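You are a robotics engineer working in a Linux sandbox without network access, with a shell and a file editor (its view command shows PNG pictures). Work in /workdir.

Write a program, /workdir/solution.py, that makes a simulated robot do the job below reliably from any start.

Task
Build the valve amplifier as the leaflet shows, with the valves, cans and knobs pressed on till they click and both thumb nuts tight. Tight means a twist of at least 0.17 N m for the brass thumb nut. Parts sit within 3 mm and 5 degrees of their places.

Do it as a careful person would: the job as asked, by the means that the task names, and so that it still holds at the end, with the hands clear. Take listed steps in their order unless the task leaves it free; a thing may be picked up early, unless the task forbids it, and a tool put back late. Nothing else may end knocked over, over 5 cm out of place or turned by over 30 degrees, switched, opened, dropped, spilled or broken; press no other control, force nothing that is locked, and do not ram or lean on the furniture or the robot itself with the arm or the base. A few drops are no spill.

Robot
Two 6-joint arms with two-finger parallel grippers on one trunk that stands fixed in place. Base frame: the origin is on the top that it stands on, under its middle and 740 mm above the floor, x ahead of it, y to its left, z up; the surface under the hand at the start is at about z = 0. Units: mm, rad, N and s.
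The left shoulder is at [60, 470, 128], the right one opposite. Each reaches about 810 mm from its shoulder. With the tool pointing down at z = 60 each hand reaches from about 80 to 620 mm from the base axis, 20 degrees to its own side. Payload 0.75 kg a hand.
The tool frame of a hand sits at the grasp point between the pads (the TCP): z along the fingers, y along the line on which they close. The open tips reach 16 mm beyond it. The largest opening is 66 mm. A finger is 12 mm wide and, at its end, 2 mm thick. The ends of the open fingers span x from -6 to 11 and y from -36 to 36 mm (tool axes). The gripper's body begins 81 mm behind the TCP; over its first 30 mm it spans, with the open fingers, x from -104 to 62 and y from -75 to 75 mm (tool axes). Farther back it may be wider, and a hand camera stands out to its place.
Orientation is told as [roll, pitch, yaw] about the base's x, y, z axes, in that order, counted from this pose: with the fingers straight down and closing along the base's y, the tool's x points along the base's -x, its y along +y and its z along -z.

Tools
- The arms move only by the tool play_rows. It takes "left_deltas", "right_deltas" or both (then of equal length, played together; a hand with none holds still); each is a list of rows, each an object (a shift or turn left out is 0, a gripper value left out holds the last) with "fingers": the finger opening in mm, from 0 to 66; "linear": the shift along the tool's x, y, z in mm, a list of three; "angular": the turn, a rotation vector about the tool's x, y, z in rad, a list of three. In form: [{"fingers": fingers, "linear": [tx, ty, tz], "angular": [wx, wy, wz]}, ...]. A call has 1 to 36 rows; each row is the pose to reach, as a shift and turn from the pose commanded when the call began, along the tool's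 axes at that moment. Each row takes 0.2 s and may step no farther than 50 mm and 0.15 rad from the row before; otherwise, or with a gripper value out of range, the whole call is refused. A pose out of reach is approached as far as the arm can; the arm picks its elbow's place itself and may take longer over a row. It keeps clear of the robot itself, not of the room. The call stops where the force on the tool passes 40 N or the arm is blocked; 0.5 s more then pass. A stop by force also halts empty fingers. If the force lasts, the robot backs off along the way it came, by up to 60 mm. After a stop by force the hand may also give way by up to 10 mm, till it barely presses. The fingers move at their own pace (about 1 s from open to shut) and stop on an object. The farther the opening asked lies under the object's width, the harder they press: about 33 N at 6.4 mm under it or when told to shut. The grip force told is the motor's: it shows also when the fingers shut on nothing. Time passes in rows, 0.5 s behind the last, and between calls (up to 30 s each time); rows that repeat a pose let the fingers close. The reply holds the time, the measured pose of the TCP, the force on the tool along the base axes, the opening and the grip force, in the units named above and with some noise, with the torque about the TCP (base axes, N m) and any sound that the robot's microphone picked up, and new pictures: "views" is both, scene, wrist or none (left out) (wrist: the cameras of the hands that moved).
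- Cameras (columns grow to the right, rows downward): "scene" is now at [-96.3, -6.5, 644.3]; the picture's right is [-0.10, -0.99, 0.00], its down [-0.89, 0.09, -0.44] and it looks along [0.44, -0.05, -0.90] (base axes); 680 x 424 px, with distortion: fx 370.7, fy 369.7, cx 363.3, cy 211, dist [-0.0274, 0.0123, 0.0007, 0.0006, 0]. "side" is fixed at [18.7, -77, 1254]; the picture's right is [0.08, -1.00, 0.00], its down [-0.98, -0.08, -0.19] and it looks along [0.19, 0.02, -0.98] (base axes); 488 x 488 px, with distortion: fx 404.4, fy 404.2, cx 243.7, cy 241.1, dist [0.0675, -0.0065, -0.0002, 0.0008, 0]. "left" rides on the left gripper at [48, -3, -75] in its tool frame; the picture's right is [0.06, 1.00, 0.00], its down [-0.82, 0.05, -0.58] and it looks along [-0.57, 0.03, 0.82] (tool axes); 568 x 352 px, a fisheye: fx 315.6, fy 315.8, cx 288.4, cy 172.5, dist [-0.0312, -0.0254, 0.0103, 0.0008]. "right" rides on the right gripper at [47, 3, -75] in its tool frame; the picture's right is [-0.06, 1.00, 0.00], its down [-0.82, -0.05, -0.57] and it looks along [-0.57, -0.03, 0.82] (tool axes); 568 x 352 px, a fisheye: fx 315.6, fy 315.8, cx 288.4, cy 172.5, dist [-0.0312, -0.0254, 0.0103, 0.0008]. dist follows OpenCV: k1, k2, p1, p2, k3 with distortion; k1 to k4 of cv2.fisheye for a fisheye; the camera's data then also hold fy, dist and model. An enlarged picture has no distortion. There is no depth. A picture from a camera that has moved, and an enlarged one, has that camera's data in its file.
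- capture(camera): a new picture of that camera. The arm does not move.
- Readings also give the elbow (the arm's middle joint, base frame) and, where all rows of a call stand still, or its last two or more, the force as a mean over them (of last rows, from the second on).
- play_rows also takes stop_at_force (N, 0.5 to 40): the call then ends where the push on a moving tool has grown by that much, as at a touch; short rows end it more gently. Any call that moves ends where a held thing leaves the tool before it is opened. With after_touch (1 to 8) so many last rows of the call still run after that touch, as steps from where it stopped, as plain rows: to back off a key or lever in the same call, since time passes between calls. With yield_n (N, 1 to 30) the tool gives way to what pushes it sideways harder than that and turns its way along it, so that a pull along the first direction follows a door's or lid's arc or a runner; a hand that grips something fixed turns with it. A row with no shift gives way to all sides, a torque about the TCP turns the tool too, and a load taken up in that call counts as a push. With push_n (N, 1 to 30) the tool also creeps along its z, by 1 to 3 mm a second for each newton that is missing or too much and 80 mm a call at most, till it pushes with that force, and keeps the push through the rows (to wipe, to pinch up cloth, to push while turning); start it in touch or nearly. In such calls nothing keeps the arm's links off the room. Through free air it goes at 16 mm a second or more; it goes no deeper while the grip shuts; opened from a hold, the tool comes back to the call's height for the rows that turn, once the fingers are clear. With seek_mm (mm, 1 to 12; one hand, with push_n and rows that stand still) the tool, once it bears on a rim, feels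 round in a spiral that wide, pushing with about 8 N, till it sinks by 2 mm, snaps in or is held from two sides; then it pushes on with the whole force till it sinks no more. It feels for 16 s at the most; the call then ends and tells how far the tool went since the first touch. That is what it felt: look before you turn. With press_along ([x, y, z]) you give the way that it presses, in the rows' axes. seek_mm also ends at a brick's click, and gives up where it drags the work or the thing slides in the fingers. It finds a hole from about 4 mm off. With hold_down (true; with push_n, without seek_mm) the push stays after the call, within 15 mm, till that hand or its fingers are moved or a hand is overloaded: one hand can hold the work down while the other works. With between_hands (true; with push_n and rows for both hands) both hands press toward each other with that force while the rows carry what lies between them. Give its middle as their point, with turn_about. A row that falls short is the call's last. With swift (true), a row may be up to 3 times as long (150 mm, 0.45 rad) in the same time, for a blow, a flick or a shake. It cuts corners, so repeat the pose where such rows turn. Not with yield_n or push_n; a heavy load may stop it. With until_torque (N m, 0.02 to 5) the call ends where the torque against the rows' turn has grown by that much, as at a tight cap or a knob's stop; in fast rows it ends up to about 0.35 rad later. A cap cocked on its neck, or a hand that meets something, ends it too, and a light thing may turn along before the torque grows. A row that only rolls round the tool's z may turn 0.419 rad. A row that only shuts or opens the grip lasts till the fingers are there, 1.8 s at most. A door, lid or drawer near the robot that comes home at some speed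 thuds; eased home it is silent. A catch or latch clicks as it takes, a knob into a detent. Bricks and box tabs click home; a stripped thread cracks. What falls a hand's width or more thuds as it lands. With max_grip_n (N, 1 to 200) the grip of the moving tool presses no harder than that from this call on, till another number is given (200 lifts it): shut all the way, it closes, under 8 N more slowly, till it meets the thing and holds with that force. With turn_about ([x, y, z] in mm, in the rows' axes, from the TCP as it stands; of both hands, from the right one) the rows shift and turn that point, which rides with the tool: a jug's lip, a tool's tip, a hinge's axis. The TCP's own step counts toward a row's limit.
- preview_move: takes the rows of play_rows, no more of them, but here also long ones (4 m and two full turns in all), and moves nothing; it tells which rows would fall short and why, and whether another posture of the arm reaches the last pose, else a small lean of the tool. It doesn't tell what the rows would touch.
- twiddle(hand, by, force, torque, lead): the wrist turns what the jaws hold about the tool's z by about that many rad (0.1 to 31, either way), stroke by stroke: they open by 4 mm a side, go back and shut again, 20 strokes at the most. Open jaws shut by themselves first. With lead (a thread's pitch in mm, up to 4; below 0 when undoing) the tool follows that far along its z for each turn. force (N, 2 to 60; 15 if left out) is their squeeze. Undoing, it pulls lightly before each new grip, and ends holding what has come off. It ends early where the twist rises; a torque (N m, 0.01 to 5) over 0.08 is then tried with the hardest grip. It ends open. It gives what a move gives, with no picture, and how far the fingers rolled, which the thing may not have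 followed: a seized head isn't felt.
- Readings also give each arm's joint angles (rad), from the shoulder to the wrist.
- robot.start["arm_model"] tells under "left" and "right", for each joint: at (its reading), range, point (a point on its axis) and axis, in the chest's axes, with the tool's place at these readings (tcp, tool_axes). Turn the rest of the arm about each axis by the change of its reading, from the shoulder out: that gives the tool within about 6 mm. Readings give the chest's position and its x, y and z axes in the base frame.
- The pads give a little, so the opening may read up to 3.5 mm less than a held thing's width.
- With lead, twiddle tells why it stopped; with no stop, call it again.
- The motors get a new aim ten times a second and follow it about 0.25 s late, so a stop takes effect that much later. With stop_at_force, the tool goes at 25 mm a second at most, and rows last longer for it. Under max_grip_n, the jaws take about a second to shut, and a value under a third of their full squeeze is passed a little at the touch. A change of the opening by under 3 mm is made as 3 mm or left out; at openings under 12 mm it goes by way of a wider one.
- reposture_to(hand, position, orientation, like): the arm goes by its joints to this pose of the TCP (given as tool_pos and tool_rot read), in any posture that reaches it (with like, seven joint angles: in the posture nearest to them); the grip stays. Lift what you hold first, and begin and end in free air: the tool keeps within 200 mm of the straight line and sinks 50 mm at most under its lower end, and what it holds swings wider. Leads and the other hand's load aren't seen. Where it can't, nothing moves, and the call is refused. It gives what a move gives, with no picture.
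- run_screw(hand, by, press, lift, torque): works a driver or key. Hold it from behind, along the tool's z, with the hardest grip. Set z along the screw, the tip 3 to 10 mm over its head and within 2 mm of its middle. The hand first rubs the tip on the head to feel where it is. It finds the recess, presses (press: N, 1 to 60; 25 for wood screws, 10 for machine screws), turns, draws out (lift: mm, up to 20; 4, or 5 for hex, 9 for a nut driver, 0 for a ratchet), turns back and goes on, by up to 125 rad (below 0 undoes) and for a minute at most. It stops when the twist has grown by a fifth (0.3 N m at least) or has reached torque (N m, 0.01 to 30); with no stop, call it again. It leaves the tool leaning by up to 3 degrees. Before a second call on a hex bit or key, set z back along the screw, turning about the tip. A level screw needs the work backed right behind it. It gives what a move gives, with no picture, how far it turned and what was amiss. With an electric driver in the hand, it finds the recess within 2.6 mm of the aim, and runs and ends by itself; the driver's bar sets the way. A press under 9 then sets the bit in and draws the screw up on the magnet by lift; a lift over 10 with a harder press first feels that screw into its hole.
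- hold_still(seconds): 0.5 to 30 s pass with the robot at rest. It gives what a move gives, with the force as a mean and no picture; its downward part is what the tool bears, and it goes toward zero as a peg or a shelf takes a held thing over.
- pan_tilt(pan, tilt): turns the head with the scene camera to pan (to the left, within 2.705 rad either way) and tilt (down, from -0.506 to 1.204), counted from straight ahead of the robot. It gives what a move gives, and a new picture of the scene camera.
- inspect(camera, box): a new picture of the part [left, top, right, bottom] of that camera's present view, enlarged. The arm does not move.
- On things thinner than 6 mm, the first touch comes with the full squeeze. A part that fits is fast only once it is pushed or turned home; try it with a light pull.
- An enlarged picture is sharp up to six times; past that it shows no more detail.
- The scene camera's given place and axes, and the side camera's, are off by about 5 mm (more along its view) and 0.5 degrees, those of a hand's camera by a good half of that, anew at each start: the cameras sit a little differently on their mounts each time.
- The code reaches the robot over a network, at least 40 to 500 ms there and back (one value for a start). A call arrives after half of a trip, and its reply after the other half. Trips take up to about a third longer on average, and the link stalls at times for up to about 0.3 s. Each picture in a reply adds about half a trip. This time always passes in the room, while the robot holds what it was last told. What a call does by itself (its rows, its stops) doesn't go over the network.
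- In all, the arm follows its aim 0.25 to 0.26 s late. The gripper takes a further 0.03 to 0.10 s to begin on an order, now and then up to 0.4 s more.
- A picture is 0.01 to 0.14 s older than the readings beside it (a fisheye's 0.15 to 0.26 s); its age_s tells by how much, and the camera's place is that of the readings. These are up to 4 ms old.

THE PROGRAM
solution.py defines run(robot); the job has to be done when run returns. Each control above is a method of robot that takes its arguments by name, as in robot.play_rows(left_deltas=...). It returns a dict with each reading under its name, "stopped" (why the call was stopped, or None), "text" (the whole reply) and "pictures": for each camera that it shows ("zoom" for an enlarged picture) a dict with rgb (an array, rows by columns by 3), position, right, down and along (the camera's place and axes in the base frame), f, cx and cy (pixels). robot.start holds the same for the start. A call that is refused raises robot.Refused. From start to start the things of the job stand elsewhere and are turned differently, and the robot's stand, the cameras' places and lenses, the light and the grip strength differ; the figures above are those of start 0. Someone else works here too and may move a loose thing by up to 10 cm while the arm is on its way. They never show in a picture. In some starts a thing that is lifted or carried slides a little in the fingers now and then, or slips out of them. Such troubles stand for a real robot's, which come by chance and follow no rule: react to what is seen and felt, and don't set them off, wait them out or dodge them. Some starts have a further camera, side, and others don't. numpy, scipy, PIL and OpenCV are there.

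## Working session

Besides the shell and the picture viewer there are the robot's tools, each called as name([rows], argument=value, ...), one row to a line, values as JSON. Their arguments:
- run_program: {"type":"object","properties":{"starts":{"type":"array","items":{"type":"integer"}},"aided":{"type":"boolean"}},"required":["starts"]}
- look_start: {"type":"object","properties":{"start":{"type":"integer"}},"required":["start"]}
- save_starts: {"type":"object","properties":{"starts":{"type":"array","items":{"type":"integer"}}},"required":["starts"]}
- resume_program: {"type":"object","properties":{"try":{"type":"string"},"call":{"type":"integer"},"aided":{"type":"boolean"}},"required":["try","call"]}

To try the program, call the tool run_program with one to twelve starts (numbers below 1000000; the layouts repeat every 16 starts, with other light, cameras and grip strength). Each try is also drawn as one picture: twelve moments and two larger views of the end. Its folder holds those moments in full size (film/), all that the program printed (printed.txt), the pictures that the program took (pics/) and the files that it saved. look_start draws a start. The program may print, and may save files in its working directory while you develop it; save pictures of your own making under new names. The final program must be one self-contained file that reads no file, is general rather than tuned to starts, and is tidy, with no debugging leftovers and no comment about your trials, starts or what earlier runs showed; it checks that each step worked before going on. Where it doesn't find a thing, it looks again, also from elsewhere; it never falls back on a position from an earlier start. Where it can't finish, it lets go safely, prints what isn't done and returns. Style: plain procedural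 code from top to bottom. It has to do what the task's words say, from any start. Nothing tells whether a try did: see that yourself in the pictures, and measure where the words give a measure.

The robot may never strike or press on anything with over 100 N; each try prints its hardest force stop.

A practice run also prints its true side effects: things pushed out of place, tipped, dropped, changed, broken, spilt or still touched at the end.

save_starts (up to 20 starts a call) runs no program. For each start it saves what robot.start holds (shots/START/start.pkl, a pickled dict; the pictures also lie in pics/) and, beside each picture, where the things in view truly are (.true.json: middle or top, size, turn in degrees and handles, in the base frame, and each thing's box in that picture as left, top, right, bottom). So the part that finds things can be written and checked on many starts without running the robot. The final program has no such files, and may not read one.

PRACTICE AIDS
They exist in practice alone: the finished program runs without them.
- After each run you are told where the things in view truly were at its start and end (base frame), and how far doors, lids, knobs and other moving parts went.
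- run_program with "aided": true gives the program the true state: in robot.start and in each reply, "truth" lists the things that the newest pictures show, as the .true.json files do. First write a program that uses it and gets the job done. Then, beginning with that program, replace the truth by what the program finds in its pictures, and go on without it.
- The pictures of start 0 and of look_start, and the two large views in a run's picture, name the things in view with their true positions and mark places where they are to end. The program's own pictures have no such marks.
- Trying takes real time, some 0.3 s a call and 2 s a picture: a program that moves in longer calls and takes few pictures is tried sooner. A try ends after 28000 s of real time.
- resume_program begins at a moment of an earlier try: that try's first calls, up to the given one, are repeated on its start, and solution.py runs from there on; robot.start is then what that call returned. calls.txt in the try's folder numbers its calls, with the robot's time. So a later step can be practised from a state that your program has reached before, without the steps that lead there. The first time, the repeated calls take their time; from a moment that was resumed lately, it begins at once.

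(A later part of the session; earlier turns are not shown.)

```bash
cd /workdir && cat src/40*.py src/44*.py
```

```text
# ---------------------------------------------------------------- cameras

SCENE = "scene"
WORK_AREA = [(20, -480, 0), (20, 380, 0), (720, -600, 60), (720, 420, 60), (150, -560, 60), (150, 420, 60)]


def given_pose(picture):
    u, _, v = np.linalg.svd(np.column_stack([picture["right"], picture["down"], picture["along"]]))
    return frame(u @ v, picture["position"])


def camera_pose(camera, given=None):
    """The true pose of a camera: now, or when it was said to be at `given`."""
    if camera == SCENE:
        return S.scene_pose
    arm = S.arms[camera]
    motors = motors_now(camera) if given is None else solve_joints(camera, given @ inverse(arm.given_mount))
    return tool_pose(camera, motors) @ arm.mount


def raw_pixels(camera, rays):
    """Where rays in a camera's frame fall in its plain, distorted picture."""
    lens = S.robot.start["pictures"][camera]
    off_axis = np.maximum(length(rays[:, :2]), 1e-9)
    angle = np.arctan2(off_axis, rays[:, 2])
    radius = angle if lens.get("model") == "fisheye" else np.tan(np.minimum(angle, 1.05))
    radius = radius * (1 + lens["dist"][0] * radius ** 2 + lens["dist"][1] * radius ** 4)
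    return rays[:, :2] * (lens["f"] * radius / off_axis)[:, None] + (lens["cx"], lens["cy"])


def box_round(camera, points):
    """The part of a camera's picture that holds these points."""
    pixels = raw_pixels(camera, apply(inverse(camera_pose(camera)), points))
    size = S.robot.start["pictures"][camera]["rgb"].shape[1::-1]
    return np.clip(pixels.min(0), 0, size), np.clip(pixels.max(0), 0, size)


def enlarge(camera, low, high):
    if (high - low).min() < 8:
        raise Trouble(f"the place is out of the {camera} camera's view")
    box = [int(v) for v in (*np.floor(low), *np.ceil(high))]
    picture = act("inspect", camera=camera, box=box)["pictures"]["zoom"]
    given = given_pose(picture)
    return Record(camera=camera, rgb=picture["rgb"], f=picture["f"], centre=np.array([picture["cx"], picture["cy"]]),
                  given=given, pose=camera_pose(camera, given), hidden_by=hand_hulls(camera))


def look(camera, points):
    """An enlarged picture that shows these points."""
    return enlarge(camera, *box_round(camera, np.asarray(points, float)))


def panorama(points, tiles=3, f=1000.0):
    """One sharp picture from the scene camera, put together from enlarged ones."""
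    low, high = box_round(SCENE, np.asarray(points, float))
    size = (high - low) / tiles
    parts = [enlarge(SCENE, np.maximum(low + size * cell - 2, low), np.minimum(low + size * np.add(cell, 1) + 2, high))
             for cell in np.ndindex(tiles, tiles)]
    corners = np.array([(np.array([(0, 0), p.rgb.shape[1::-1]]) - p.centre) * f / p.f for p in parts]).reshape(-1, 2)
    centre = -np.floor(corners.min(0))
    width, height = np.ceil(corners.max(0) + centre).astype(int)
    rgb = np.zeros((height, width, 3), np.uint8)
    for part in parts:
        scale = f / part.f
        matrix = np.column_stack([scale * np.eye(2), centre - scale * part.centre])
        warped = cv2.warpAffine(part.rgb, matrix, (width, height))
        shown = cv2.warpAffine(np.uint8(part.rgb.any(-1)), matrix, (width, height), flags=cv2.INTER_NEAREST)
        inside = cv2.erode(shown, np.ones((3, 3))) > 0
        rgb[inside] = warped[inside]
    return Record(camera=SCENE, rgb=rgb, f=f, centre=centre, pose=S.scene_pose, hidden_by=[])


def project(view, points, pose=None):
    local = apply(inverse(view.pose if pose is None else pose), points)
    return view.f * local[..., :2] / np.maximum(local[..., 2:], 1.0) + view.centre


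def on_level(view, pixels, z):
    """The points at height z that these pixels show."""
    flat = (np.asarray(pixels, float) - view.centre) / view.f
    rays = np.concatenate([flat, np.ones_like(flat[..., :1])], -1) @ view.pose[:3, :3].T
    return view.pose[:3, 3] + rays * ((z - view.pose[2, 3]) / np.minimum(rays[..., 2:], -1e-3))


def pixels_per_mm(view, point):
    return view.f / max(apply(inverse(view.pose), point)[2], 1.0)


def cube(centre, half):
    return np.asarray(centre, float) + np.multiply(half, 2 * np.array(list(np.ndindex(2, 2, 2))) - 1)


# ---------------------------------------------------------------- what the parts look like

ANY, RED, YELLOW, BLUE, BLACK, COPPER, BRASS, GREY, PAPER, DARK = range(10)
# Each colour's log(red / green), log(blue / green) and log(brightness) against the chassis's
# plate: the middles, then the spreads.
COLOURS = {RED: ((0.9, 0.06, -1.0), (0.4, 0.2, 0.9)), YELLOW: ((0.12, -1.15, -0.6), (0.15, 0.55, 0.9)),
           BLUE: ((-0.38, 0.75, -0.85), (0.28, 0.33, 0.9)), BLACK: ((-0.06, 0.12, -1.7), (0.25, 0.25, 0.75)),
           COPPER: ((0.42, -0.27, -0.85), (0.2, 0.2, 0.9)), BRASS: ((0.21, -0.92, -1.0), (0.13, 0.35, 1.3)),
           GREY: ((-0.07, 0.15, -0.4), (0.13, 0.13, 1.2)), PAPER: ((0, 0.05, 0.05), (0.12, 0.2, 0.35)),
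           DARK: ((0.2, -0.2, -2.2), (1.5, 1.5, 1.0))}
UP, UNDER = (0, 0, 1), (0, 0, -1)


def piece(points, colour=ANY, weight=1.0, facing=None, solid=False):
    """A convex piece of a thing. A flat one shows only from the side that it is facing."""
    return Record(points=np.asarray(points, float), colour=colour, weight=weight, facing=facing, solid=solid)


def disc(radius, z, x=0.0, y=0.0):
    return circle(radius, z, around(32)) + (x, y, 0)


def drum(radius, low, high, rounding=0.0):
    bends = np.linspace(0, np.pi / 2, 5 if rounding else 1)
    return np.concatenate([disc(radius, low)] + [disc(radius - rounding * (1 - np.cos(a)), high - rounding * (1 - np.sin(a)))
                                                 for a in bends])


def rounded_block(half, rounding):
    ball = unit(np.array([p for p in np.ndindex(3, 3, 3) if p != (1, 1, 1)]) - 1.0)
    return (cube((0, 0, half[2]), np.subtract(half, rounding))[:, None] + rounding * ball).reshape(-1, 3)


def part_kind(name, shape, half, height, mark, sign, grip, width=None, plugs_in=False):
    """At the point `mark` a part shows its `sign`: a colour, or rings of these radii.
    For fitting it is held from above at the height `grip`, where it is `width` wide."""
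    return Record(name=name, shape=shape, half=np.broadcast_to(half, 2), is_round=np.isscalar(half), height=height,
                  mark=np.array(mark, float), sign=sign, grip=grip, width=width or 2 * np.min(half), plugs_in=plugs_in)


def plug():
    return [piece(drum(9.3, 2, 13), ANY, 0.4), piece(drum(4, 0, 13), ANY, 0.4)]


def valve(name, colour, radius, height):
    glass = radius - 0.9
    shape = [piece(drum(radius, 13, 31.5, 0.8), colour, 1.6, solid=True), piece(drum(glass, 31.5, height, 7.5), ANY, 0.7),
             piece(disc(radius, 13), colour, 0.5, UNDER), piece(disc(radius - 0.5, 31.5), ANY, 0.5, UP),
             piece(disc(glass - 0.9, 36), ANY, 0.3), piece(disc(glass - 0.9, height - 15.5), ANY, 0.3)] + plug()
    return part_kind(name, shape, radius, height, (0, 0, 22), colour, height - 12, 2 * glass, plugs_in=True)


def tube(radius, bore, low, high, colour, inside):
    return [piece(drum(radius, low, high), colour), piece(disc(radius, high), colour, 1.0, UP),
            piece(disc(bore, high), inside, 1.0 + 4 / bore, UP), piece(disc(bore, 0), inside, 1.0, UNDER)]


RECTIFIER = valve("rectifier valve", BLACK, 16, 99)
POWER_VALVE = valve("power valve", RED, 15.5, 89)
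INPUT_VALVE = valve("input valve", YELLOW, 14.5, 69)
CAN = part_kind("capacitor can", [piece(drum(15, 13, 71, 1.5), BLUE, solid=True), piece(disc(12, 71), GREY, 0.7, UP)] + plug(),
                15, 71, (0, 0, 38), BLUE, 59, plugs_in=True)
SHIELD = part_kind("valve shield", tube(20, 17.7, 0, 66, COPPER, ANY), 20, 66, (0, 0, 22), COPPER, 60)
SPACER = part_kind("guard spacer", tube(10, 2.9, 0, 52, GREY, DARK), 10, 52, (0, 0, 52), (2.9, 10), 48)
NUT = part_kind("thumb nut", [piece(drum(12.2, 5, 14, 0.6), BRASS), piece(disc(11.7, 14), BRASS, 0.7, UP), piece(disc(2.75, 14), ANY, 2.0, UP)],
                12.2, 14, (0, 0, 12), BRASS, 19)
KNOB = part_kind("knob", [piece(drum(13.7, 0, 18, 1.0), BLACK), piece(disc(12.2, 18), GREY, 1.0, UP)], 13.7, 18, (0, 0, 18), (12.2,), 19)
TRANSFORMER = part_kind(
    "output transformer",
    [piece(rounded_block((26, 23, 25), 4), BLACK), piece(cube((0, 0, 50), (26, 10, 0)), GREY, 1.0, UP),
     *(piece(cube((side * 26, 0, 25), (0, 10, 25)), GREY, 0.5, (side, 0, 0)) for side in (-1, 1))],
    (26, 23), 50, (0, 0, 15), BLACK, 42)
GUARD = part_kind(
    "valve guard",
    [piece(cube((0, 0, 5), (156, 28, 0)), GREY, 0.6, UP),
     *(piece(disc(radius, 5, side * x), ANY, 1.0, UP) for radius, x in ((21.4, 30), (17.9, 88), (3, 143)) for side in (-1, 1))],
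    (156, 28), 5, (30, 0, 5), (21.4,), 10)
KINDS = {kind.name: kind for kind in (TRANSFORMER, RECTIFIER, CAN, POWER_VALVE, INPUT_VALVE, SHIELD, SPACER, GUARD, NUT, KNOB)}
LEAFLET_HALF, LEAFLET_SLANT, LEAFLET_LEAN = 214, 292, 0.61
GUARD_REST_Z, RACK_LIFT = 16.0, 8.0

# The chassis's frame lies on the table under its middle, x along it and y towards its back.
PLATE_Z, SOCKET_Z, STUD_TOP, SHAFT_TOP = 45.0, 59.5, 114.0, 58.0
FRONT_ROW, BACK_ROW = -8, 62
SOCKETS = np.array([(x, FRONT_ROW, SOCKET_Z) for x in (-88, -30, 30, 88)] + [(x, BACK_ROW, SOCKET_Z) for x in (-52, 0, 52)])
PIN_HOLES = np.concatenate([socket + circle(8.73, 0, around(8)) for socket in SOCKETS])
DIAL_DOTS = np.concatenate([circle(18.77, PLATE_Z, np.radians(np.linspace(-45, 225, 11))) + (x, -71.1, 0)
                            for x in (-49.4, 49.4)])
DOTS = np.concatenate([PIN_HOLES, DIAL_DOTS])


def pair(kind, x, y, z):
    return [(kind, shift(side * x, y, z)) for side in (-1, 1)]


# The leaflet's steps in their order: each part's kind and its seat on the chassis.
STEPS = (pair(TRANSFORMER, 119, 61, PLATE_Z) + [(RECTIFIER, shift(0, BACK_ROW, 46.5))] + pair(CAN, 52, BACK_ROW, 46.5)
         + pair(POWER_VALVE, 88, FRONT_ROW, 46.5) + pair(INPUT_VALVE, 30, FRONT_ROW, 46.5) + pair(SHIELD, 30, FRONT_ROW, PLATE_Z)
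         + pair(SPACER, 143, FRONT_ROW, PLATE_Z) + [(GUARD, shift(0, FRONT_ROW, 97))] + pair(NUT, 143, FRONT_ROW, 102)
         + pair(KNOB, 50, -72, 47.5))
```

```bash
cd /workdir && cat src/46*.py src/48*.py
```

```text
# ---------------------------------------------------------------- fitting shapes to pictures

DIRECTIONS = 12


def tint_of(rgb):
    red, green, blue = np.log(np.moveaxis(rgb, -1, 0) + np.float32(0.04))
    return np.stack([red - green, blue - green, (red + green + blue) / 3], -1)


def patch(view, points, detail):
    """The part of a view round these points, at most `detail` pixels a mm, as edge and colour maps."""
    pixels = project(view, points)
    size = view.rgb.shape[1::-1]
    low, high = np.clip(pixels.min(0), 0, size).astype(int), np.clip(pixels.max(0) + 1, 0, size).astype(int)
    scale = pixels_per_mm(view, np.mean(points, 0))
    shrink = min(1.0, detail / scale)
    if (high - low).min() * shrink < 8:
        return None
    crop = view.rgb[low[1]:high[1], low[0]:high[0]]
    rgb = cv2.resize(np.float32(crop / S.white[view.camera]), None, fx=shrink, fy=shrink, interpolation=cv2.INTER_AREA)
    smooth = cv2.GaussianBlur(rgb, (0, 0), 0.9)
    down, across = np.gradient(smooth, axis=(0, 1))
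    xx, xy, yy = (across * across).sum(-1), (across * down).sum(-1), (down * down).sum(-1)
    slopes = np.array([np.sqrt(abs(xx * c * c + 2 * xy * c * s + yy * s * s))
                       for c, s, _ in circle(1, 0, around(DIRECTIONS) / 2).astype(np.float32)])
    edges = np.maximum(slopes - np.roll(slopes, DIRECTIONS // 2, 0) - 0.004, 0)
    edges *= cv2.erode(np.uint8(rgb.any(-1)), np.ones((7, 7)))
    return Record(camera=view.camera, pose=view.pose, f=view.f * shrink, centre=(view.centre - low + 0.5) * shrink - 0.5,
                  scale=scale * shrink, edges=edges / (edges + 0.012), hidden_by=view.hidden_by, tint=tint_of(smooth))


def likeness(tint, colour):
    """From 0 to 1: how well these tints match a colour."""
    if colour == ANY:
        return np.ones(tint.shape[:-1], np.float32)
    middle, spread = np.float32(COLOURS[colour])
    return 1 / (1 + (((tint - middle) / spread) ** 2).sum(-1) ** 2)


def hull_of(pixels):
    return cv2.convexHull(np.float32(pixels), returnPoints=False)[:, 0]


def silhouette(view, points):
    pixels = project(view, points)
    return pixels[hull_of(pixels)]


def within(pixels, corners, margin=0.0):
    """Which pixels lie inside a convex hull by more than the margin."""
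    along = unit(np.roll(corners, -1, 0) - corners)
    inward = along[:, ::-1] * (-1, 1)
    return (pixels @ inward.T - (corners * inward).sum(1)).min(1) > margin


def outline(view, pieces, pose, spacing=2.5):
    """Points on the edges that a thing shows, with each one's inward direction in the picture."""
    eye = apply(inverse(pose), view.pose[:3, 3])
    shown = []
    for part in pieces:
        middle = part.points.mean(0)
        if part.facing is None or unit(eye - middle) @ part.facing > 0.12:
            pixels = project(view, apply(pose, part.points))
            ring = hull_of(pixels)
            shown.append((part, length(eye - middle), part.points[ring], pixels[ring]))
    covers = [(-1, silhouette(view, points)) for points in view.hidden_by]
    covers += [(far, pixels) for part, far, _, pixels in shown if part.solid]
    rows = []
    for part, far, corners, pixels in shown:
        sides = np.roll(pixels, -1, 0) - pixels
        marks = np.append(0, length(sides).cumsum())
        count = int(marks[-1] * far / view.f / spacing) + 4
        at = (np.arange(count) + 0.5) * marks[-1] / count
        side = np.searchsorted(marks, at) - 1
        share = ((at - marks[side]) / np.diff(marks)[side])[:, None]
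        points = corners[side] + share * (np.roll(corners, -1, 0) - corners)[side]
        seen = project(view, apply(pose, points))
        clear = ((seen > 2) & (seen < np.array(view.tint.shape[1::-1]) - 3)).all(1)
        for nearer, cover in covers:
            if nearer < far and part.facing is None or nearer < 0:
                clear &= ~within(seen, cover, -1.0)
        rows.append(np.column_stack([points, unit(sides[side])[:, ::-1] * (-1, 1), np.full(count, part.colour),
                                     np.full(count, part.weight)])[clear])
    rows = np.concatenate(rows)
    return Record(points=rows[:, :3], inward=rows[:, 3:5], colours=rows[:, 5].astype(int), weights=rows[:, 6],
                  direction=np.round(heading(rows[:, 3:5]) * DIRECTIONS / np.pi).astype(int) % DIRECTIONS)


def inset(view):
    """How many pixels inside an edge its colour is read."""
    return 1.6 + 0.3 * view.scale


def nearest_pixel(image, pixels):
    height, width = image.shape[:2]
    return np.clip((pixels[..., 1] + 0.5).astype(int), 0, height - 1), np.clip((pixels[..., 0] + 0.5).astype(int), 0, width - 1)


def rough_scores(view, pieces, pose, poses):
    """How well each of many poses near one fits a picture, give or take a millimetre or two."""
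    if not hasattr(view, "wide_edges"):
        view.wide_edges = np.array([cv2.blur(cv2.dilate(e, np.ones((3, 3))), (3, 3)) for e in view.edges])
        view.likeness = np.array([likeness(view.tint, colour) for colour in range(len(COLOURS) + 1)])
    line = outline(view, pieces, pose, 4.0)
    pixels = project(view, apply(poses, line.points))
    edge = view.wide_edges[(line.direction, *nearest_pixel(view.tint, pixels))]
    colour = view.likeness[(line.colours, *nearest_pixel(view.tint, pixels + (inset(view) + 1) * line.inward))]
    return (edge * (0.2 + 0.8 * colour)) @ line.weights / (line.weights.sum() + 3)


def edge_offsets(view, line, pose, reach):
    """For each outline point: how far inward the matching edge lies, and how sure that is."""
    steps = np.arange(-int(3 * reach) - 2, int(3 * reach) + 3)
    pixels = project(view, apply(pose, line.points))[:, None] + steps[:, None] * line.inward[:, None]
    layers = np.broadcast_to(line.direction[:, None], pixels.shape[:2])
    edge = ndimage.map_coordinates(view.edges, [layers, pixels[..., 1], pixels[..., 0]], order=1)
    before, here, after = edge[:, :-2], edge[:, 1:-1], edge[:, 2:]
    offsets = steps[1:-1] + np.clip(0.5 * (after - before) / np.maximum(2 * here - before - after, 1e-6), -0.5, 0.5)
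    sure = here * (here > before) * (here >= after) * np.exp(-0.5 * (offsets / reach) ** 2)
    tint = view.tint[nearest_pixel(view.tint, pixels[:, 1:-1] + inset(view) * line.inward[:, None])]
    for colour in np.unique(line.colours):
        sure[line.colours == colour] *= 0.2 + 0.8 * likeness(tint[line.colours == colour], colour)
    return (sure ** 2 * offsets).sum(1) / ((sure ** 2).sum(1) + 1e-9), sure.max(1, initial=0)


def refine(views, pieces, start, pivot, doubt, reaches=(2.0, 1.5, 1.0, 0.7, 0.5, 0.3, 0.3)):
    """Fit a pose to the edges in these patches. Gives it with a score from 0 to 1 for each patch.

    `doubt` tells how far the pose may be off: a shift and a turn in the frame `pivot`."""
    change, pose, local = np.zeros(6), start, inverse(pivot) @ start
    for reach in reaches:
        nudged = pivot @ np.array([from_vector(change + d) for d in np.diag([1e-3] * 6)]) @ local
        normal, pull, scores = np.diag(np.power(doubt, -2.0)), -change * np.power(doubt, -2.0), []
        for view in views:
            line = outline(view, pieces, pose)
            spread = max(reach * view.scale, 0.9)
            offsets, sure = edge_offsets(view, line, pose, spread)
            moves = project(view, apply(nudged, line.points)) - project(view, apply(pose, line.points))
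            slopes = (moves * line.inward).sum(-1) / 1e-3
            weights = sure * line.weights / spread ** 2
            normal, pull = normal + (slopes * weights) @ slopes.T, pull + slopes @ (weights * offsets)
            scores.append(sure @ line.weights / (line.weights.sum() + 5))
        change = change + np.linalg.solve(normal, pull)
        pose = pivot @ from_vector(change) @ local
    return pose, np.array(scores)


# ---------------------------------------------------------------- what is in the way

def solid(pose, half, low, high, rounding=0.0):
    """An upright box in a frame, its corners rounded; fully rounded it is a cylinder."""
    middle = pose @ shift(z=(low + high) / 2)
    return Record(middle=middle[:3, 3], inverse=inverse(middle), rounding=rounding,
                  half=np.append(np.broadcast_to(half, 2), (high - low) / 2))


def distance(points, solids, beyond=60.0):
    """From each point to the nearest solid, below zero inside it, and `beyond` at the most."""
    nearest = np.full(points.shape[:-1], beyond)
    for thing in solids:
        gap = abs(apply(thing.inverse, points)) - thing.half
        near = gap.max(-1) < nearest
        flat = gap[near, :2] + thing.rounding
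        both = np.stack([length(np.maximum(flat, 0)) + np.minimum(flat.max(-1), 0) - thing.rounding, gap[near, 2]], -1)
        nearest[near] = np.minimum(nearest[near], length(np.maximum(both, 0)) + np.minimum(both.max(-1), 0))
    return nearest


def part_solid(kind, pose):
    return solid(pose, kind.half, 0, kind.height, kind.half[0] if kind.is_round else 0)


def post_solids():
    return [solid(np.eye(4), 58, 0, 50, 58), solid(shift(-10), 42, 0, 700, 42)]


def fixed_solids():
    """The chassis, the robot's post and the feet of its arms."""
    solids = [solid(S.chassis, (172, 100), 0, PLATE_Z + 2), *post_solids()]
    for hand in (LEFT, RIGHT):
        foot = shift(*SHOULDER[hand][:2])
        solids += [solid(foot, 110, 0, 72, 110), solid(foot, 65, 0, 170, 65)]
    return solids


def room_solids():
    """The wall behind the table, the neighbours' work on both sides, and the leaflet."""
    solids = [solid(shift(835), (100, 2000), 0, 2000), solid(shift(700, 640), (180, 200), 0, 250),
              solid(shift(700, -880), (180, 200), 0, 250)]
    if S.leaflet is not None:
        solids.append(solid(S.leaflet @ shift(5), (5, LEAFLET_HALF), 0, LEAFLET_SLANT))
    return solids


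def chassis_solids():
    """What stands on the chassis."""
    solids = [solid(S.chassis @ shift(x, y), 17, 0, SOCKET_Z, 17) for x, y, _ in SOCKETS]
    solids += [solid(S.chassis @ shift(x, FRONT_ROW), 3, 0, STUD_TOP, 3) for x in (-143, 143)]
    solids += [solid(S.chassis @ shift(x, -72), 4, 0, SHAFT_TOP, 4) for x in (-50, 50)]
    return solids + [part_solid(kind, S.chassis @ seat) for kind, seat in S.fitted]


def obstacles(leave_out=None):
    """All that is known to be in the way; before the survey, anything may stand anywhere on the table."""
    if not S.loose and not S.fitted:
        return [*post_solids(), solid(shift(400), (400, 900), 0, 120), solid(shift(700), (110, 900), 0, 250)]
    loose = [part_solid(part.kind, part.pose) for part in S.loose if part is not leave_out]
    return fixed_solids() + room_solids() + chassis_solids() + loose


# The gripper's rail, its camera and the bracket behind, as middles and half sizes in the tool frame.
HAND_BOXES = (((1, 0, -89), (22, 75, 12)), ((49, 0, -87), (13, 22, 13)), ((-79, 0, -118), (25, 25, 22)),
              ((-20, 0, -120), (60, 30, 22)))
BODY = np.concatenate([middle + half * (2 * np.array(list(np.ndindex(3, 1 + half[1] // 11, 2))) / (2, half[1] // 11, 1) - 1)
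                       for middle, half in HAND_BOXES])
WRIST, WRIST_RADIUS = np.array([(0, 0, -150), (0, 0, -200)]), 48
TIP = 16.0


def finger_points(width, rises=(0, 4, 9, 15, 22, 30, 40, 52, 65, 78, 92)):
    """Points on each of the two fingers, at these distances from their tips."""
    return np.array([[(across * min(6 + 0.3 * rise, 27), side * (width / 2 + out * min(2 + 0.37 * rise, 26)), TIP - rise)
                      for rise in rises for across in (-1, 0, 1) for out in (0, 1)] for side in (-1, 1)])


def part_points(kind):
    rim = disc(kind.half[0], 0)[::4] if kind.is_round else grid(-kind.half, kind.half, kind.half / (kind.half // 20 + 1)).reshape(-1, 3)
    return np.concatenate([rim + (0, 0, z) for z in np.linspace(0, kind.height, kind.height // 20 + 2)])


def hand_hulls(camera):
    """The convex pieces of the hands that may hide things from a camera."""
    hulls = []
    for hand in (LEFT, RIGHT) if camera == SCENE else (camera,):
        boxes = [cube(middle, half) for middle, half in HAND_BOXES if camera == SCENE]
        hulls += [apply(tool_now(hand), points) for points in (*finger_points(opening(hand), (0, 60)), *boxes)]
    return hulls


def hand_solids(tool, width):
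    fingers = [solid(tool @ shift(y=side * (width / 2 + thick / 2)), (half, thick / 2), TIP - rise, TIP - rise + 16)
               for side in (-1, 1) for rise in (16, 32, 48, 64, 80) for half, thick in [(6 + 0.3 * rise, 2 + 0.37 * rise)]]
    boxes = [solid(tool @ shift(*middle), half[:2], -half[2], half[2]) for middle, half in HAND_BOXES]
    return fingers + boxes + [solid(tool, WRIST_RADIUS, -250, -110, WRIST_RADIUS)]


def other_hand(hand):
    other = RIGHT if hand == LEFT else LEFT
    held, tool = S.arms[other].held, tool_now(other)
    return hand_solids(tool, opening(other)) + ([part_solid(held.kind, tool @ held.pose)] if held else [])


def room_for_hand(tools, width, solids):
    """How near the hand comes to these solids at each tool pose; its body has to keep farther off."""
    body, wrist = apply(tools, BODY), apply(tools, WRIST)
    return np.minimum.reduce([distance(apply(tools, finger_points(width).reshape(-1, 3)), solids).min(-1),
                              np.minimum(distance(body, solids), body[..., 2] - 20).min(-1) - 6,
                              np.minimum(distance(wrist, solids, 120.0), wrist[..., 2] - 20).min(-1) - WRIST_RADIUS])


def room_on_the_way(hand, tools, solids):
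    """Like room_for_hand, with what the hand carries, and keeping above low things."""
    held = S.arms[hand].held
    points = finger_points(opening(hand), (0,)).reshape(-1, 3)
    if held:
        points = np.concatenate([points, apply(held.pose, part_points(held.kind))])
    points = apply(tools, points)
    return np.minimum(room_for_hand(tools, opening(hand), solids), np.minimum(distance(points, solids), points[..., 2] - 25).min(-1))


def raised(hand, motors, level, swing):
    """These motor angles with the tool brought up to a level: straight up, or by swinging the shoulder."""
    tool = tool_pose(hand, motors)
    rise = max(level - tool[2, 3], 0)
    straight = motors_for(hand, shift(z=rise) @ tool)
    if not swing and joint_room(straight) > 0:
        return straight
    wrist = links(hand, motors)[1][:3, 3] - SHOULDER[hand]
    return motors - min(rise / length(wrist), max(np.arctan2(length(wrist[:2]), wrist[2]) - 0.4, 0)) * np.eye(6)[1]


def travel(hand, goal, **options):
    """Go to these motor angles on the lowest way that keeps clear of everything known."""
    reset_aim(hand)
    here, solids = S.arms[hand].goal, obstacles() + other_hand(hand)
    shares = np.linspace(0, 1, 14)[:, None]
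    ends = room_on_the_way(hand, tool_pose(hand, np.array([here, goal])), solids)
    ways = []
    for level in (0, 100, 140, 180, 220, 260, 310, 360):
        for swing in (False, True) if level else (False,):
            way = np.array([here, raised(hand, here, level, swing), raised(hand, goal, level, swing), goal])
            motors = (way[:-1, None] + shares * np.diff(way, axis=0)[:, None]).reshape(-1, 6)
            tools = tool_pose(hand, motors)
            from_ends = length(tools[:, :3, 3] - tools[[0, -1], None, :3, 3])
            wanted = np.minimum((ends[:, None] + 0.3 * from_ends).min(0), 30) - 2
            ways.append((min((room_on_the_way(hand, tools, solids) - wanted).min(), 0), -len(ways), way[1:]))
        if max(ways)[0] == 0:
            break
    lack, _, way = max(ways)
    note("  travel", hand, tool_pose(hand, goal)[:3, 3], "ways", len(ways), "lack", lack, ends)  # dev
    if lack < -20:
        raise Trouble("there is no clear way for the hand")
    if not follow(hand, [*way, goal], **options):
        raise Trouble("the hand was stopped on its way")


def park(hand):
    if abs(S.arms[hand].goal - PARKED).max() > 0.01:
        travel(hand, PARKED)


def approach(hand, pose, **options):
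    """Travel to a pose in free air and settle there."""
    travel(hand, motors_for(hand, pose) - RUN_UP, **options)
    settle(hand, pose)
```

```bash
cd /workdir && cat src/50*.py src/55*.py
```

```text
# ---------------------------------------------------------------- calibration

def dark_spots(view, scale):
    """Round dark spots on a light ground, as rows of column, row and diameter in mm."""
    grey = view.rgb.astype(np.float32).mean(-1)
    kernel = cv2.getStructuringElement(cv2.MORPH_ELLIPSE, (int(14 * scale) | 1,) * 2)
    ground = cv2.morphologyEx(cv2.GaussianBlur(grey, (0, 0), 0.7), cv2.MORPH_CLOSE, kernel)
    depth = 1 - grey / np.maximum(ground, 1)
    labels, _ = ndimage.label((depth > 0.28) & (ground > 0.5 * np.percentile(grey, 95)))
    spots = []
    for label, box in enumerate(ndimage.find_objects(labels), 1):
        box = tuple(slice(max(0, side.start - 2), side.stop + 2) for side in box)
        inside = labels[box] == label
        area = inside.sum()
        if area < 3:
            continue
        narrow, wide = np.linalg.eigvalsh(np.cov(np.nonzero(inside)) + np.eye(2) / 12)
        if wide < 4 * narrow and (area < 12 or area > 0.85 * 4 * np.pi * np.sqrt(narrow * wide)):
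            row, column = ndimage.center_of_mass(np.clip(depth[box] - 0.12, 0, 0.3) * ndimage.binary_dilation(inside))
            spots.append((column + box[1].start, row + box[0].start, 2 * np.sqrt(area / np.pi) / scale))
    return np.array(spots).reshape(-1, 3)


def match_sockets(view, spots):
    """The chassis's pose as this view has it, and which spots are which sockets' bores."""
    bores = spots[(spots[:, 2] > 5) & (spots[:, 2] < 14), :2]
    seen = on_level(view, bores, SOCKET_Z) @ (1, 1j, 0)
    pattern = SOCKETS @ (1, 1j, 0)
    best = (4.2, None)
    for a, b in ((0, 3), (0, 6), (3, 4), (1, 6), (2, 4)):
        factors = (seen[:, None] - seen) / (pattern[a] - pattern[b])
        for i, j in zip(*np.nonzero(abs(abs(factors) - 1) < 0.2)):
            placed = seen[j] + factors[i, j] * (pattern - pattern[b])
            gaps = abs(placed[:, None] - seen)
            score = np.exp(-(gaps.min(1) / 9) ** 2).sum()
            if score > best[0]:
                best = (score, (gaps, seen[j] - factors[i, j] * pattern[b], np.angle(factors[i, j])))
    if best[1] is None:
        raise Trouble("the chassis's sockets were not seen")
    gaps, middle, yaw = best[1]
    near = gaps.min(1) < 9
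    return shift(middle.real, middle.imag) @ turn(Z, yaw), SOCKETS[near], bores[gaps.argmin(1)[near]]


def sight_chassis(view):
    """The camera's true pose, from the dots on the empty chassis, with the dots and their pixels."""
    scale = pixels_per_mm(view, apply(S.chassis, SOCKETS.mean(0)))
    spots = dark_spots(view, scale)
    _, points, pixels = match_sockets(view, spots)
    small = spots[spots[:, 2] < 5, :2]
    change = np.zeros(6)

    def misses(v):
        seen = project(view, apply(S.chassis, points), view.pose @ from_vector(v))
        return np.concatenate([(seen - pixels).ravel() / 0.3, v[:3] / 20, v[3:] / 0.08])

    for allowed in (2.5, 1.5, 0.7, None):
        change = least_squares(misses, change, loss="soft_l1", x_scale="jac").x
        if allowed is None:
            return view.pose @ from_vector(change), apply(S.chassis, points), pixels
        gaps = length(project(view, apply(S.chassis, DOTS), view.pose @ from_vector(change))[:, None] - small)
        near = gaps.min(1, initial=np.inf) < allowed * scale
        if near.sum() < 25:
            raise Trouble("too few of the chassis's dots were seen")
        points, pixels = DOTS[near], small[gaps.argmin(1)[near]]


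# How far the joints' zeros, the arm's base and the camera's mount may be off.
ERROR_SIZES = np.array([0.07] * 6 + [10, 10, 5, 0.01, 0.01, 0.001] + [3, 3, 3, 0.005, 0.005, 0.005])


def set_errors(hand, errors):
    arm = S.arms[hand]
    arm.offsets = errors[:6]
    arm.base = shift(*SHOULDER[hand]) @ from_vector(errors[6:12]) @ inverse(shift(*SHOULDER[hand]))
    arm.mount = arm.given_mount @ from_vector(errors[12:])


def fit_arm(hand, sightings):
    """Fit the arm's errors to its camera's views of the chassis; gives the typical miss in mm."""
    def misses(scaled):
        set_errors(hand, scaled * ERROR_SIZES)
        return np.concatenate([(project(view, points, camera_pose(hand, view.given)) - pixels).ravel()
                               / pixels_per_mm(view, points[0]) / 0.15 for view, points, pixels in sightings] + [scaled])

    result = least_squares(misses, np.zeros(len(ERROR_SIZES)), diff_step=1e-4, max_nfev=15)
    return 0.15 * np.sqrt(np.mean(misses(result.x) ** 2))


def calibration_postures(hand, count):
    """Postures, high above the table, whose views of the chassis tell most about the arm's errors."""
    random = np.random.default_rng(0)
    middle = apply(S.chassis, (0, 0, SOCKET_Z))
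    tries = 4000
    cameras = (shift(*middle) @ turn(Z, random.uniform(-np.pi, np.pi, tries)) @ turn(Y, random.uniform(0, 0.9, tries))
               @ shift(z=random.uniform(220, 450, tries)) @ DOWN @ turn(Z, random.uniform(-np.pi, np.pi, tries))
               @ turn(X, -0.17))
    tools = cameras @ inverse(S.arms[hand].mount)
    postures = motors_for(hand, tools)
    body = apply(tools, cube((-20, 0, -60), (85, 75, 80)))
    safe = (body[..., 2].min(1) > 170) & (body[..., 0].max(1) < 500) & (length(body[..., :2]).min(1) > 170)
    postures = postures[safe & (joint_room(postures) > 0.08) & (abs(postures[:, 3]) < 1.4)][:150]
    marks = apply(S.chassis, SOCKETS)

    def directions(errors):
        set_errors(hand, errors)
        local = apply(inverse(tool_pose(hand, postures) @ S.arms[hand].mount), marks)
        return (local[..., :2] / local[..., 2:]).reshape(len(postures), -1) / 2e-4

    slopes = np.stack([directions(e) - directions(-e) for e in np.diag(ERROR_SIZES * 0.01)], -1) / 0.02
    set_errors(hand, 0 * ERROR_SIZES)
    gains, known, chosen = np.swapaxes(slopes, 1, 2) @ slopes, np.eye(len(ERROR_SIZES)), []
    for _ in range(min(count, len(postures))):
        chosen.append(np.linalg.slogdet(known + gains)[1].argmax())
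        known, gains[chosen[-1]] = known + gains[chosen[-1]], 0
    return sorted(postures[chosen], key=lambda q: q[5])


def plate_colour(view):
    """The colour that a camera gives the chassis's plate; all other colours are judged against it."""
    marks = apply(S.chassis, [(x, y, PLATE_Z) for x in range(-100, 101, 5) for y in (-87, -47, 23)])
    return np.median(view.rgb[nearest_pixel(view.rgb, project(view, marks))], 0)


def calibrate_arm(hand):
    sightings, miss = [], np.inf
    for posture in calibration_postures(hand, 9):
        try:
            travel(hand, posture)
            view = look(hand, apply(S.chassis, cube((0, -5, 47), (125, 105, 7))))
            sightings.append((view, *sight_chassis(view)[1:]))
        except Trouble:
            continue
        S.arms[hand].mount_readings.append(inverse(read_pose(hand)) @ view.given)
        S.arms[hand].given_mount = from_vector(to_vector(np.array(S.arms[hand].mount_readings)).mean(0))
        miss = fit_arm(hand, sightings)
    park(hand)
    note("calibrated", hand, len(sightings), miss, np.degrees(S.arms[hand].offsets), to_vector(S.arms[hand].base))  # dev
    if len(sightings) < 6 or miss > 0.5:
        raise Trouble(f"the {hand} arm could not be calibrated")
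    for view, _, _ in sightings:
        view.pose = camera_pose(hand, view.given)
    S.white[hand] = np.median([plate_colour(view) for view, _, _ in sightings], 0)


def calibrate():
    """Find the chassis, then bring the scene camera and both arms into line with it."""
    S.scene_pose = given_pose(act("pan_tilt", pan=-0.1, tilt=0.98)["pictures"][SCENE])
    view = panorama(WORK_AREA)
    S.chassis = match_sockets(view, dark_spots(view, pixels_per_mm(view, (300, -100, 50))))[0]
    view = look(SCENE, apply(S.chassis, cube((0, -5, 47), (110, 95, 7))))
    S.scene_pose = view.pose = sight_chassis(view)[0]
    S.white = {SCENE: plate_colour(view)}
    for hand in (RIGHT, LEFT):
        calibrate_arm(hand)


# ---------------------------------------------------------------- finding the parts

LEAFLET = [piece(cube((0, 0, LEAFLET_SLANT / 2), (0, LEAFLET_HALF, LEAFLET_SLANT / 2)), PAPER)]
TABLE_LOW, TABLE_HIGH = np.array([20, -620]), np.array([720, 440])


def colours_at(view, points):
    pixels = np.float32(project(view, points))
    return np.float32(cv2.remap(view.rgb, pixels[..., 0], pixels[..., 1], cv2.INTER_LINEAR) / S.white[view.camera])


def rests(kind, propped=False):
    """The ways in which a part may stand or lie, each with its mark over the origin."""
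    if kind is GUARD:
        poses = shift(z=GUARD_REST_Z) @ turn(Z, around(120))
    elif not kind.is_round:
        poses = turn(Z, around(14) / 2)
    else:
        poses = shift(z=[0, RACK_LIFT] if kind.plugs_in else [0])
    if kind.is_round and kind.height > 3 * kind.half[0]:
        for slope in (0, -0.16, 0.16, -0.33, 0.33, -0.5, 0.5) if propped else (0,):
            lift = kind.half[0] * np.cos(slope) + (kind.height / 2 - 8) * abs(np.sin(slope))
            poses = np.concatenate([poses, shift(z=lift) @ turn(Z, around(36)) @ turn(Y, np.pi / 2 - slope) @ shift(z=-kind.height / 2)])
    return shift(*-apply(poses, kind.mark).T[:2]) @ poses


def is_upright(pose):
    return pose[2, 2] > 0.9


def middle_of(kind, pose):
    return apply(pose, (0, 0, kind.height / 2))


def patches(views, kind, point, reach, detail):
    box = cube(point, (reach, reach, min(reach, kind.height + 20)))
    return [p for p in (patch(view, box, detail) for view in views) if p]


def fit_resting(views, kind, pose):
    """Refine the pose of a part on the table; one view cannot tell its height or slope."""
    middle = middle_of(kind, pose)
    free = 0.1 if len(views) == 1 else 1.0
    doubt = (10, 10, 0.03, 0.01 * free, 0.01 * free, 0.3) if is_upright(pose) else (10, 10, 5 * free, 0.2 * free, 0.2 * free, 0.3)
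    close = patches(views, kind, middle, max(kind.half.max(), kind.height / 2) * 1.2 + 14, 4.0)
    pose, scores = refine(close, kind.shape, pose, shift(*middle), doubt)
    return pose, scores.mean() if len(scores) else 0.0


def guesses(views, kind, sign_at, close_up=False):
    """Roughly fitting poses, with their scores, of a part whose sign the first view shows at a point."""
    reach = 14 if close_up else 4 if isinstance(kind.sign, tuple) else 2 * round(0.35 * kind.half.max()) + 4
    pixel = project(views[0], sign_at)
    wide = patches(views, kind, sign_at, reach + max(kind.half.max() + kind.mark[0], kind.height - 15) + 12, 1.3)
    offsets = shift(*grid((-reach, -reach), (reach, reach), 2.0).reshape(-1, 3).T)
    tried = []
    for rest in rests(kind, propped=close_up) if wide else ():
        centred = shift(*on_level(views[0], pixel, apply(rest, kind.mark)[2])[:2]) @ rest
        scores = sum(rough_scores(view, kind.shape, centred, offsets @ centred) for view in wide)
        tried.append((scores.max(), offsets[scores.argmax()] @ centred))
    return sorted(tried, key=lambda t: -t[0])[:3]


def signs(view, kind):
    """The points where a part's colour or rings show best."""
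    points = grid(TABLE_LOW, TABLE_HIGH, 1.0, apply(rests(kind)[0], kind.mark)[2])
    rgb = cv2.GaussianBlur(colours_at(view, points), (0, 0), 0.8)
    if isinstance(kind.sign, tuple):
        along_x, along_y = np.gradient(rgb.mean(-1))
        votes = 0
        for c, s, _ in circle(1, 0, around(24)).astype(np.float32):
            edge = np.maximum(abs(along_x * c + along_y * s) - abs(along_y * c - along_x * s) - 0.002, 0)
            for radius in kind.sign:
                votes = votes + np.roll(edge / (edge + 0.01), (-round(radius * c), -round(radius * s)), (0, 1))
        votes = votes / (24 * len(kind.sign))
    else:
        votes = cv2.GaussianBlur(likeness(tint_of(rgb), kind.sign) * rgb.any(-1), (0, 0), 0.4 * kind.half.min())
    peaks = (votes == ndimage.maximum_filter(votes, 19)) & (votes > 0.15)
    ranked = points[peaks][np.argsort(-votes[peaks])]
    return ranked[~behind_fixtures(view, ranked)][:18]


def behind_fixtures(view, points):
    """Which of these points are seen on the chassis, the leaflet or the robot rather than on the table."""
    pixels = project(view, points)
    hidden = distance(on_level(view, pixels, PLATE_Z), fixed_solids()) < -4
    covers = [apply(S.chassis @ seat, part_points(kind)) for kind, seat in S.fitted]
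    for cover in covers + ([] if S.leaflet is None else [apply(S.leaflet, LEAFLET[0].points)]):
        hidden |= within(pixels, silhouette(view, cover), 4.0)
    return hidden


def detect(view, kind):
    """The loose parts of a kind, the best fitting first."""
    rough = sorted((guess for at in signs(view, kind) for guess in guesses([view], kind, at)), key=lambda g: -g[0])
    found = []
    for pose, score in sorted((fit_resting([view], kind, pose) for _, pose in rough[:12]), key=lambda f: -f[1]):
        part = Record(kind=kind, pose=pose, score=score)
        if score > 0.25 and not any(overlap(view, part, other) for other in found):
            found.append(part)
    return found


def overlap(view, a, b):
    """Whether two finds are seen in much the same place."""
    return any(within(project(view, apply(p.pose, [p.kind.mark, (0, 0, p.kind.height / 2)])),
                      silhouette(view, apply(q.pose, part_points(q.kind))), 3.0).any() for p, q in ((a, b), (b, a)))


def find_leaflet(view):
    """The frame of the leaflet's foot, with z running up the sheet; None where none is seen."""
    wide = patch(view, cube((600, -100, 100), (180, 480, 100)), 0.45)
    offsets = shift(*grid((-100, -48), (100, 48), 4.0).reshape(-1, 3).T)
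    tried = []
    for y, yaw in itertools.product(range(-300, 200, 100), np.arange(-0.15, 0.16, 0.025)):
        pose = shift(540, y) @ turn(Z, yaw) @ turn(Y, LEAFLET_LEAN)
        scores = rough_scores(wide, LEAFLET, pose, offsets @ pose)
        tried.append((scores.max(), offsets[scores.argmax()] @ pose))
    score, pose = max(tried, key=lambda t: t[0])
    note("leaflet", score, pose[:2, 3], heading(pose[:2, 0]))  # dev
    return pose if score > 0.3 else None


def survey(kinds):
    """Look over the whole table for the loose parts of these kinds."""
    for hand in (LEFT, RIGHT):
        park(hand)
    S.overview = panorama(WORK_AREA)
    S.table_tint = np.median(tint_of(colours_at(S.overview, grid((100, -500), (520, 330), 10))), (0, 1))
    if S.leaflet is None:
        S.leaflet = find_leaflet(S.overview)
    S.loose = [part for part in S.loose if part.kind.name not in kinds]
    for name in kinds:
        missing = sum(kind.name == name for kind, _ in STEPS) - sum(kind.name == name for kind, _ in S.fitted)
        if missing:
            S.loose += detect(S.overview, KINDS[name])[:missing]
    note("survey", [(p.kind.name, middle_of(p.kind, p.pose).round().tolist(), round(float(p.score), 2)) for p in S.loose if p.kind.name in kinds])  # dev
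```

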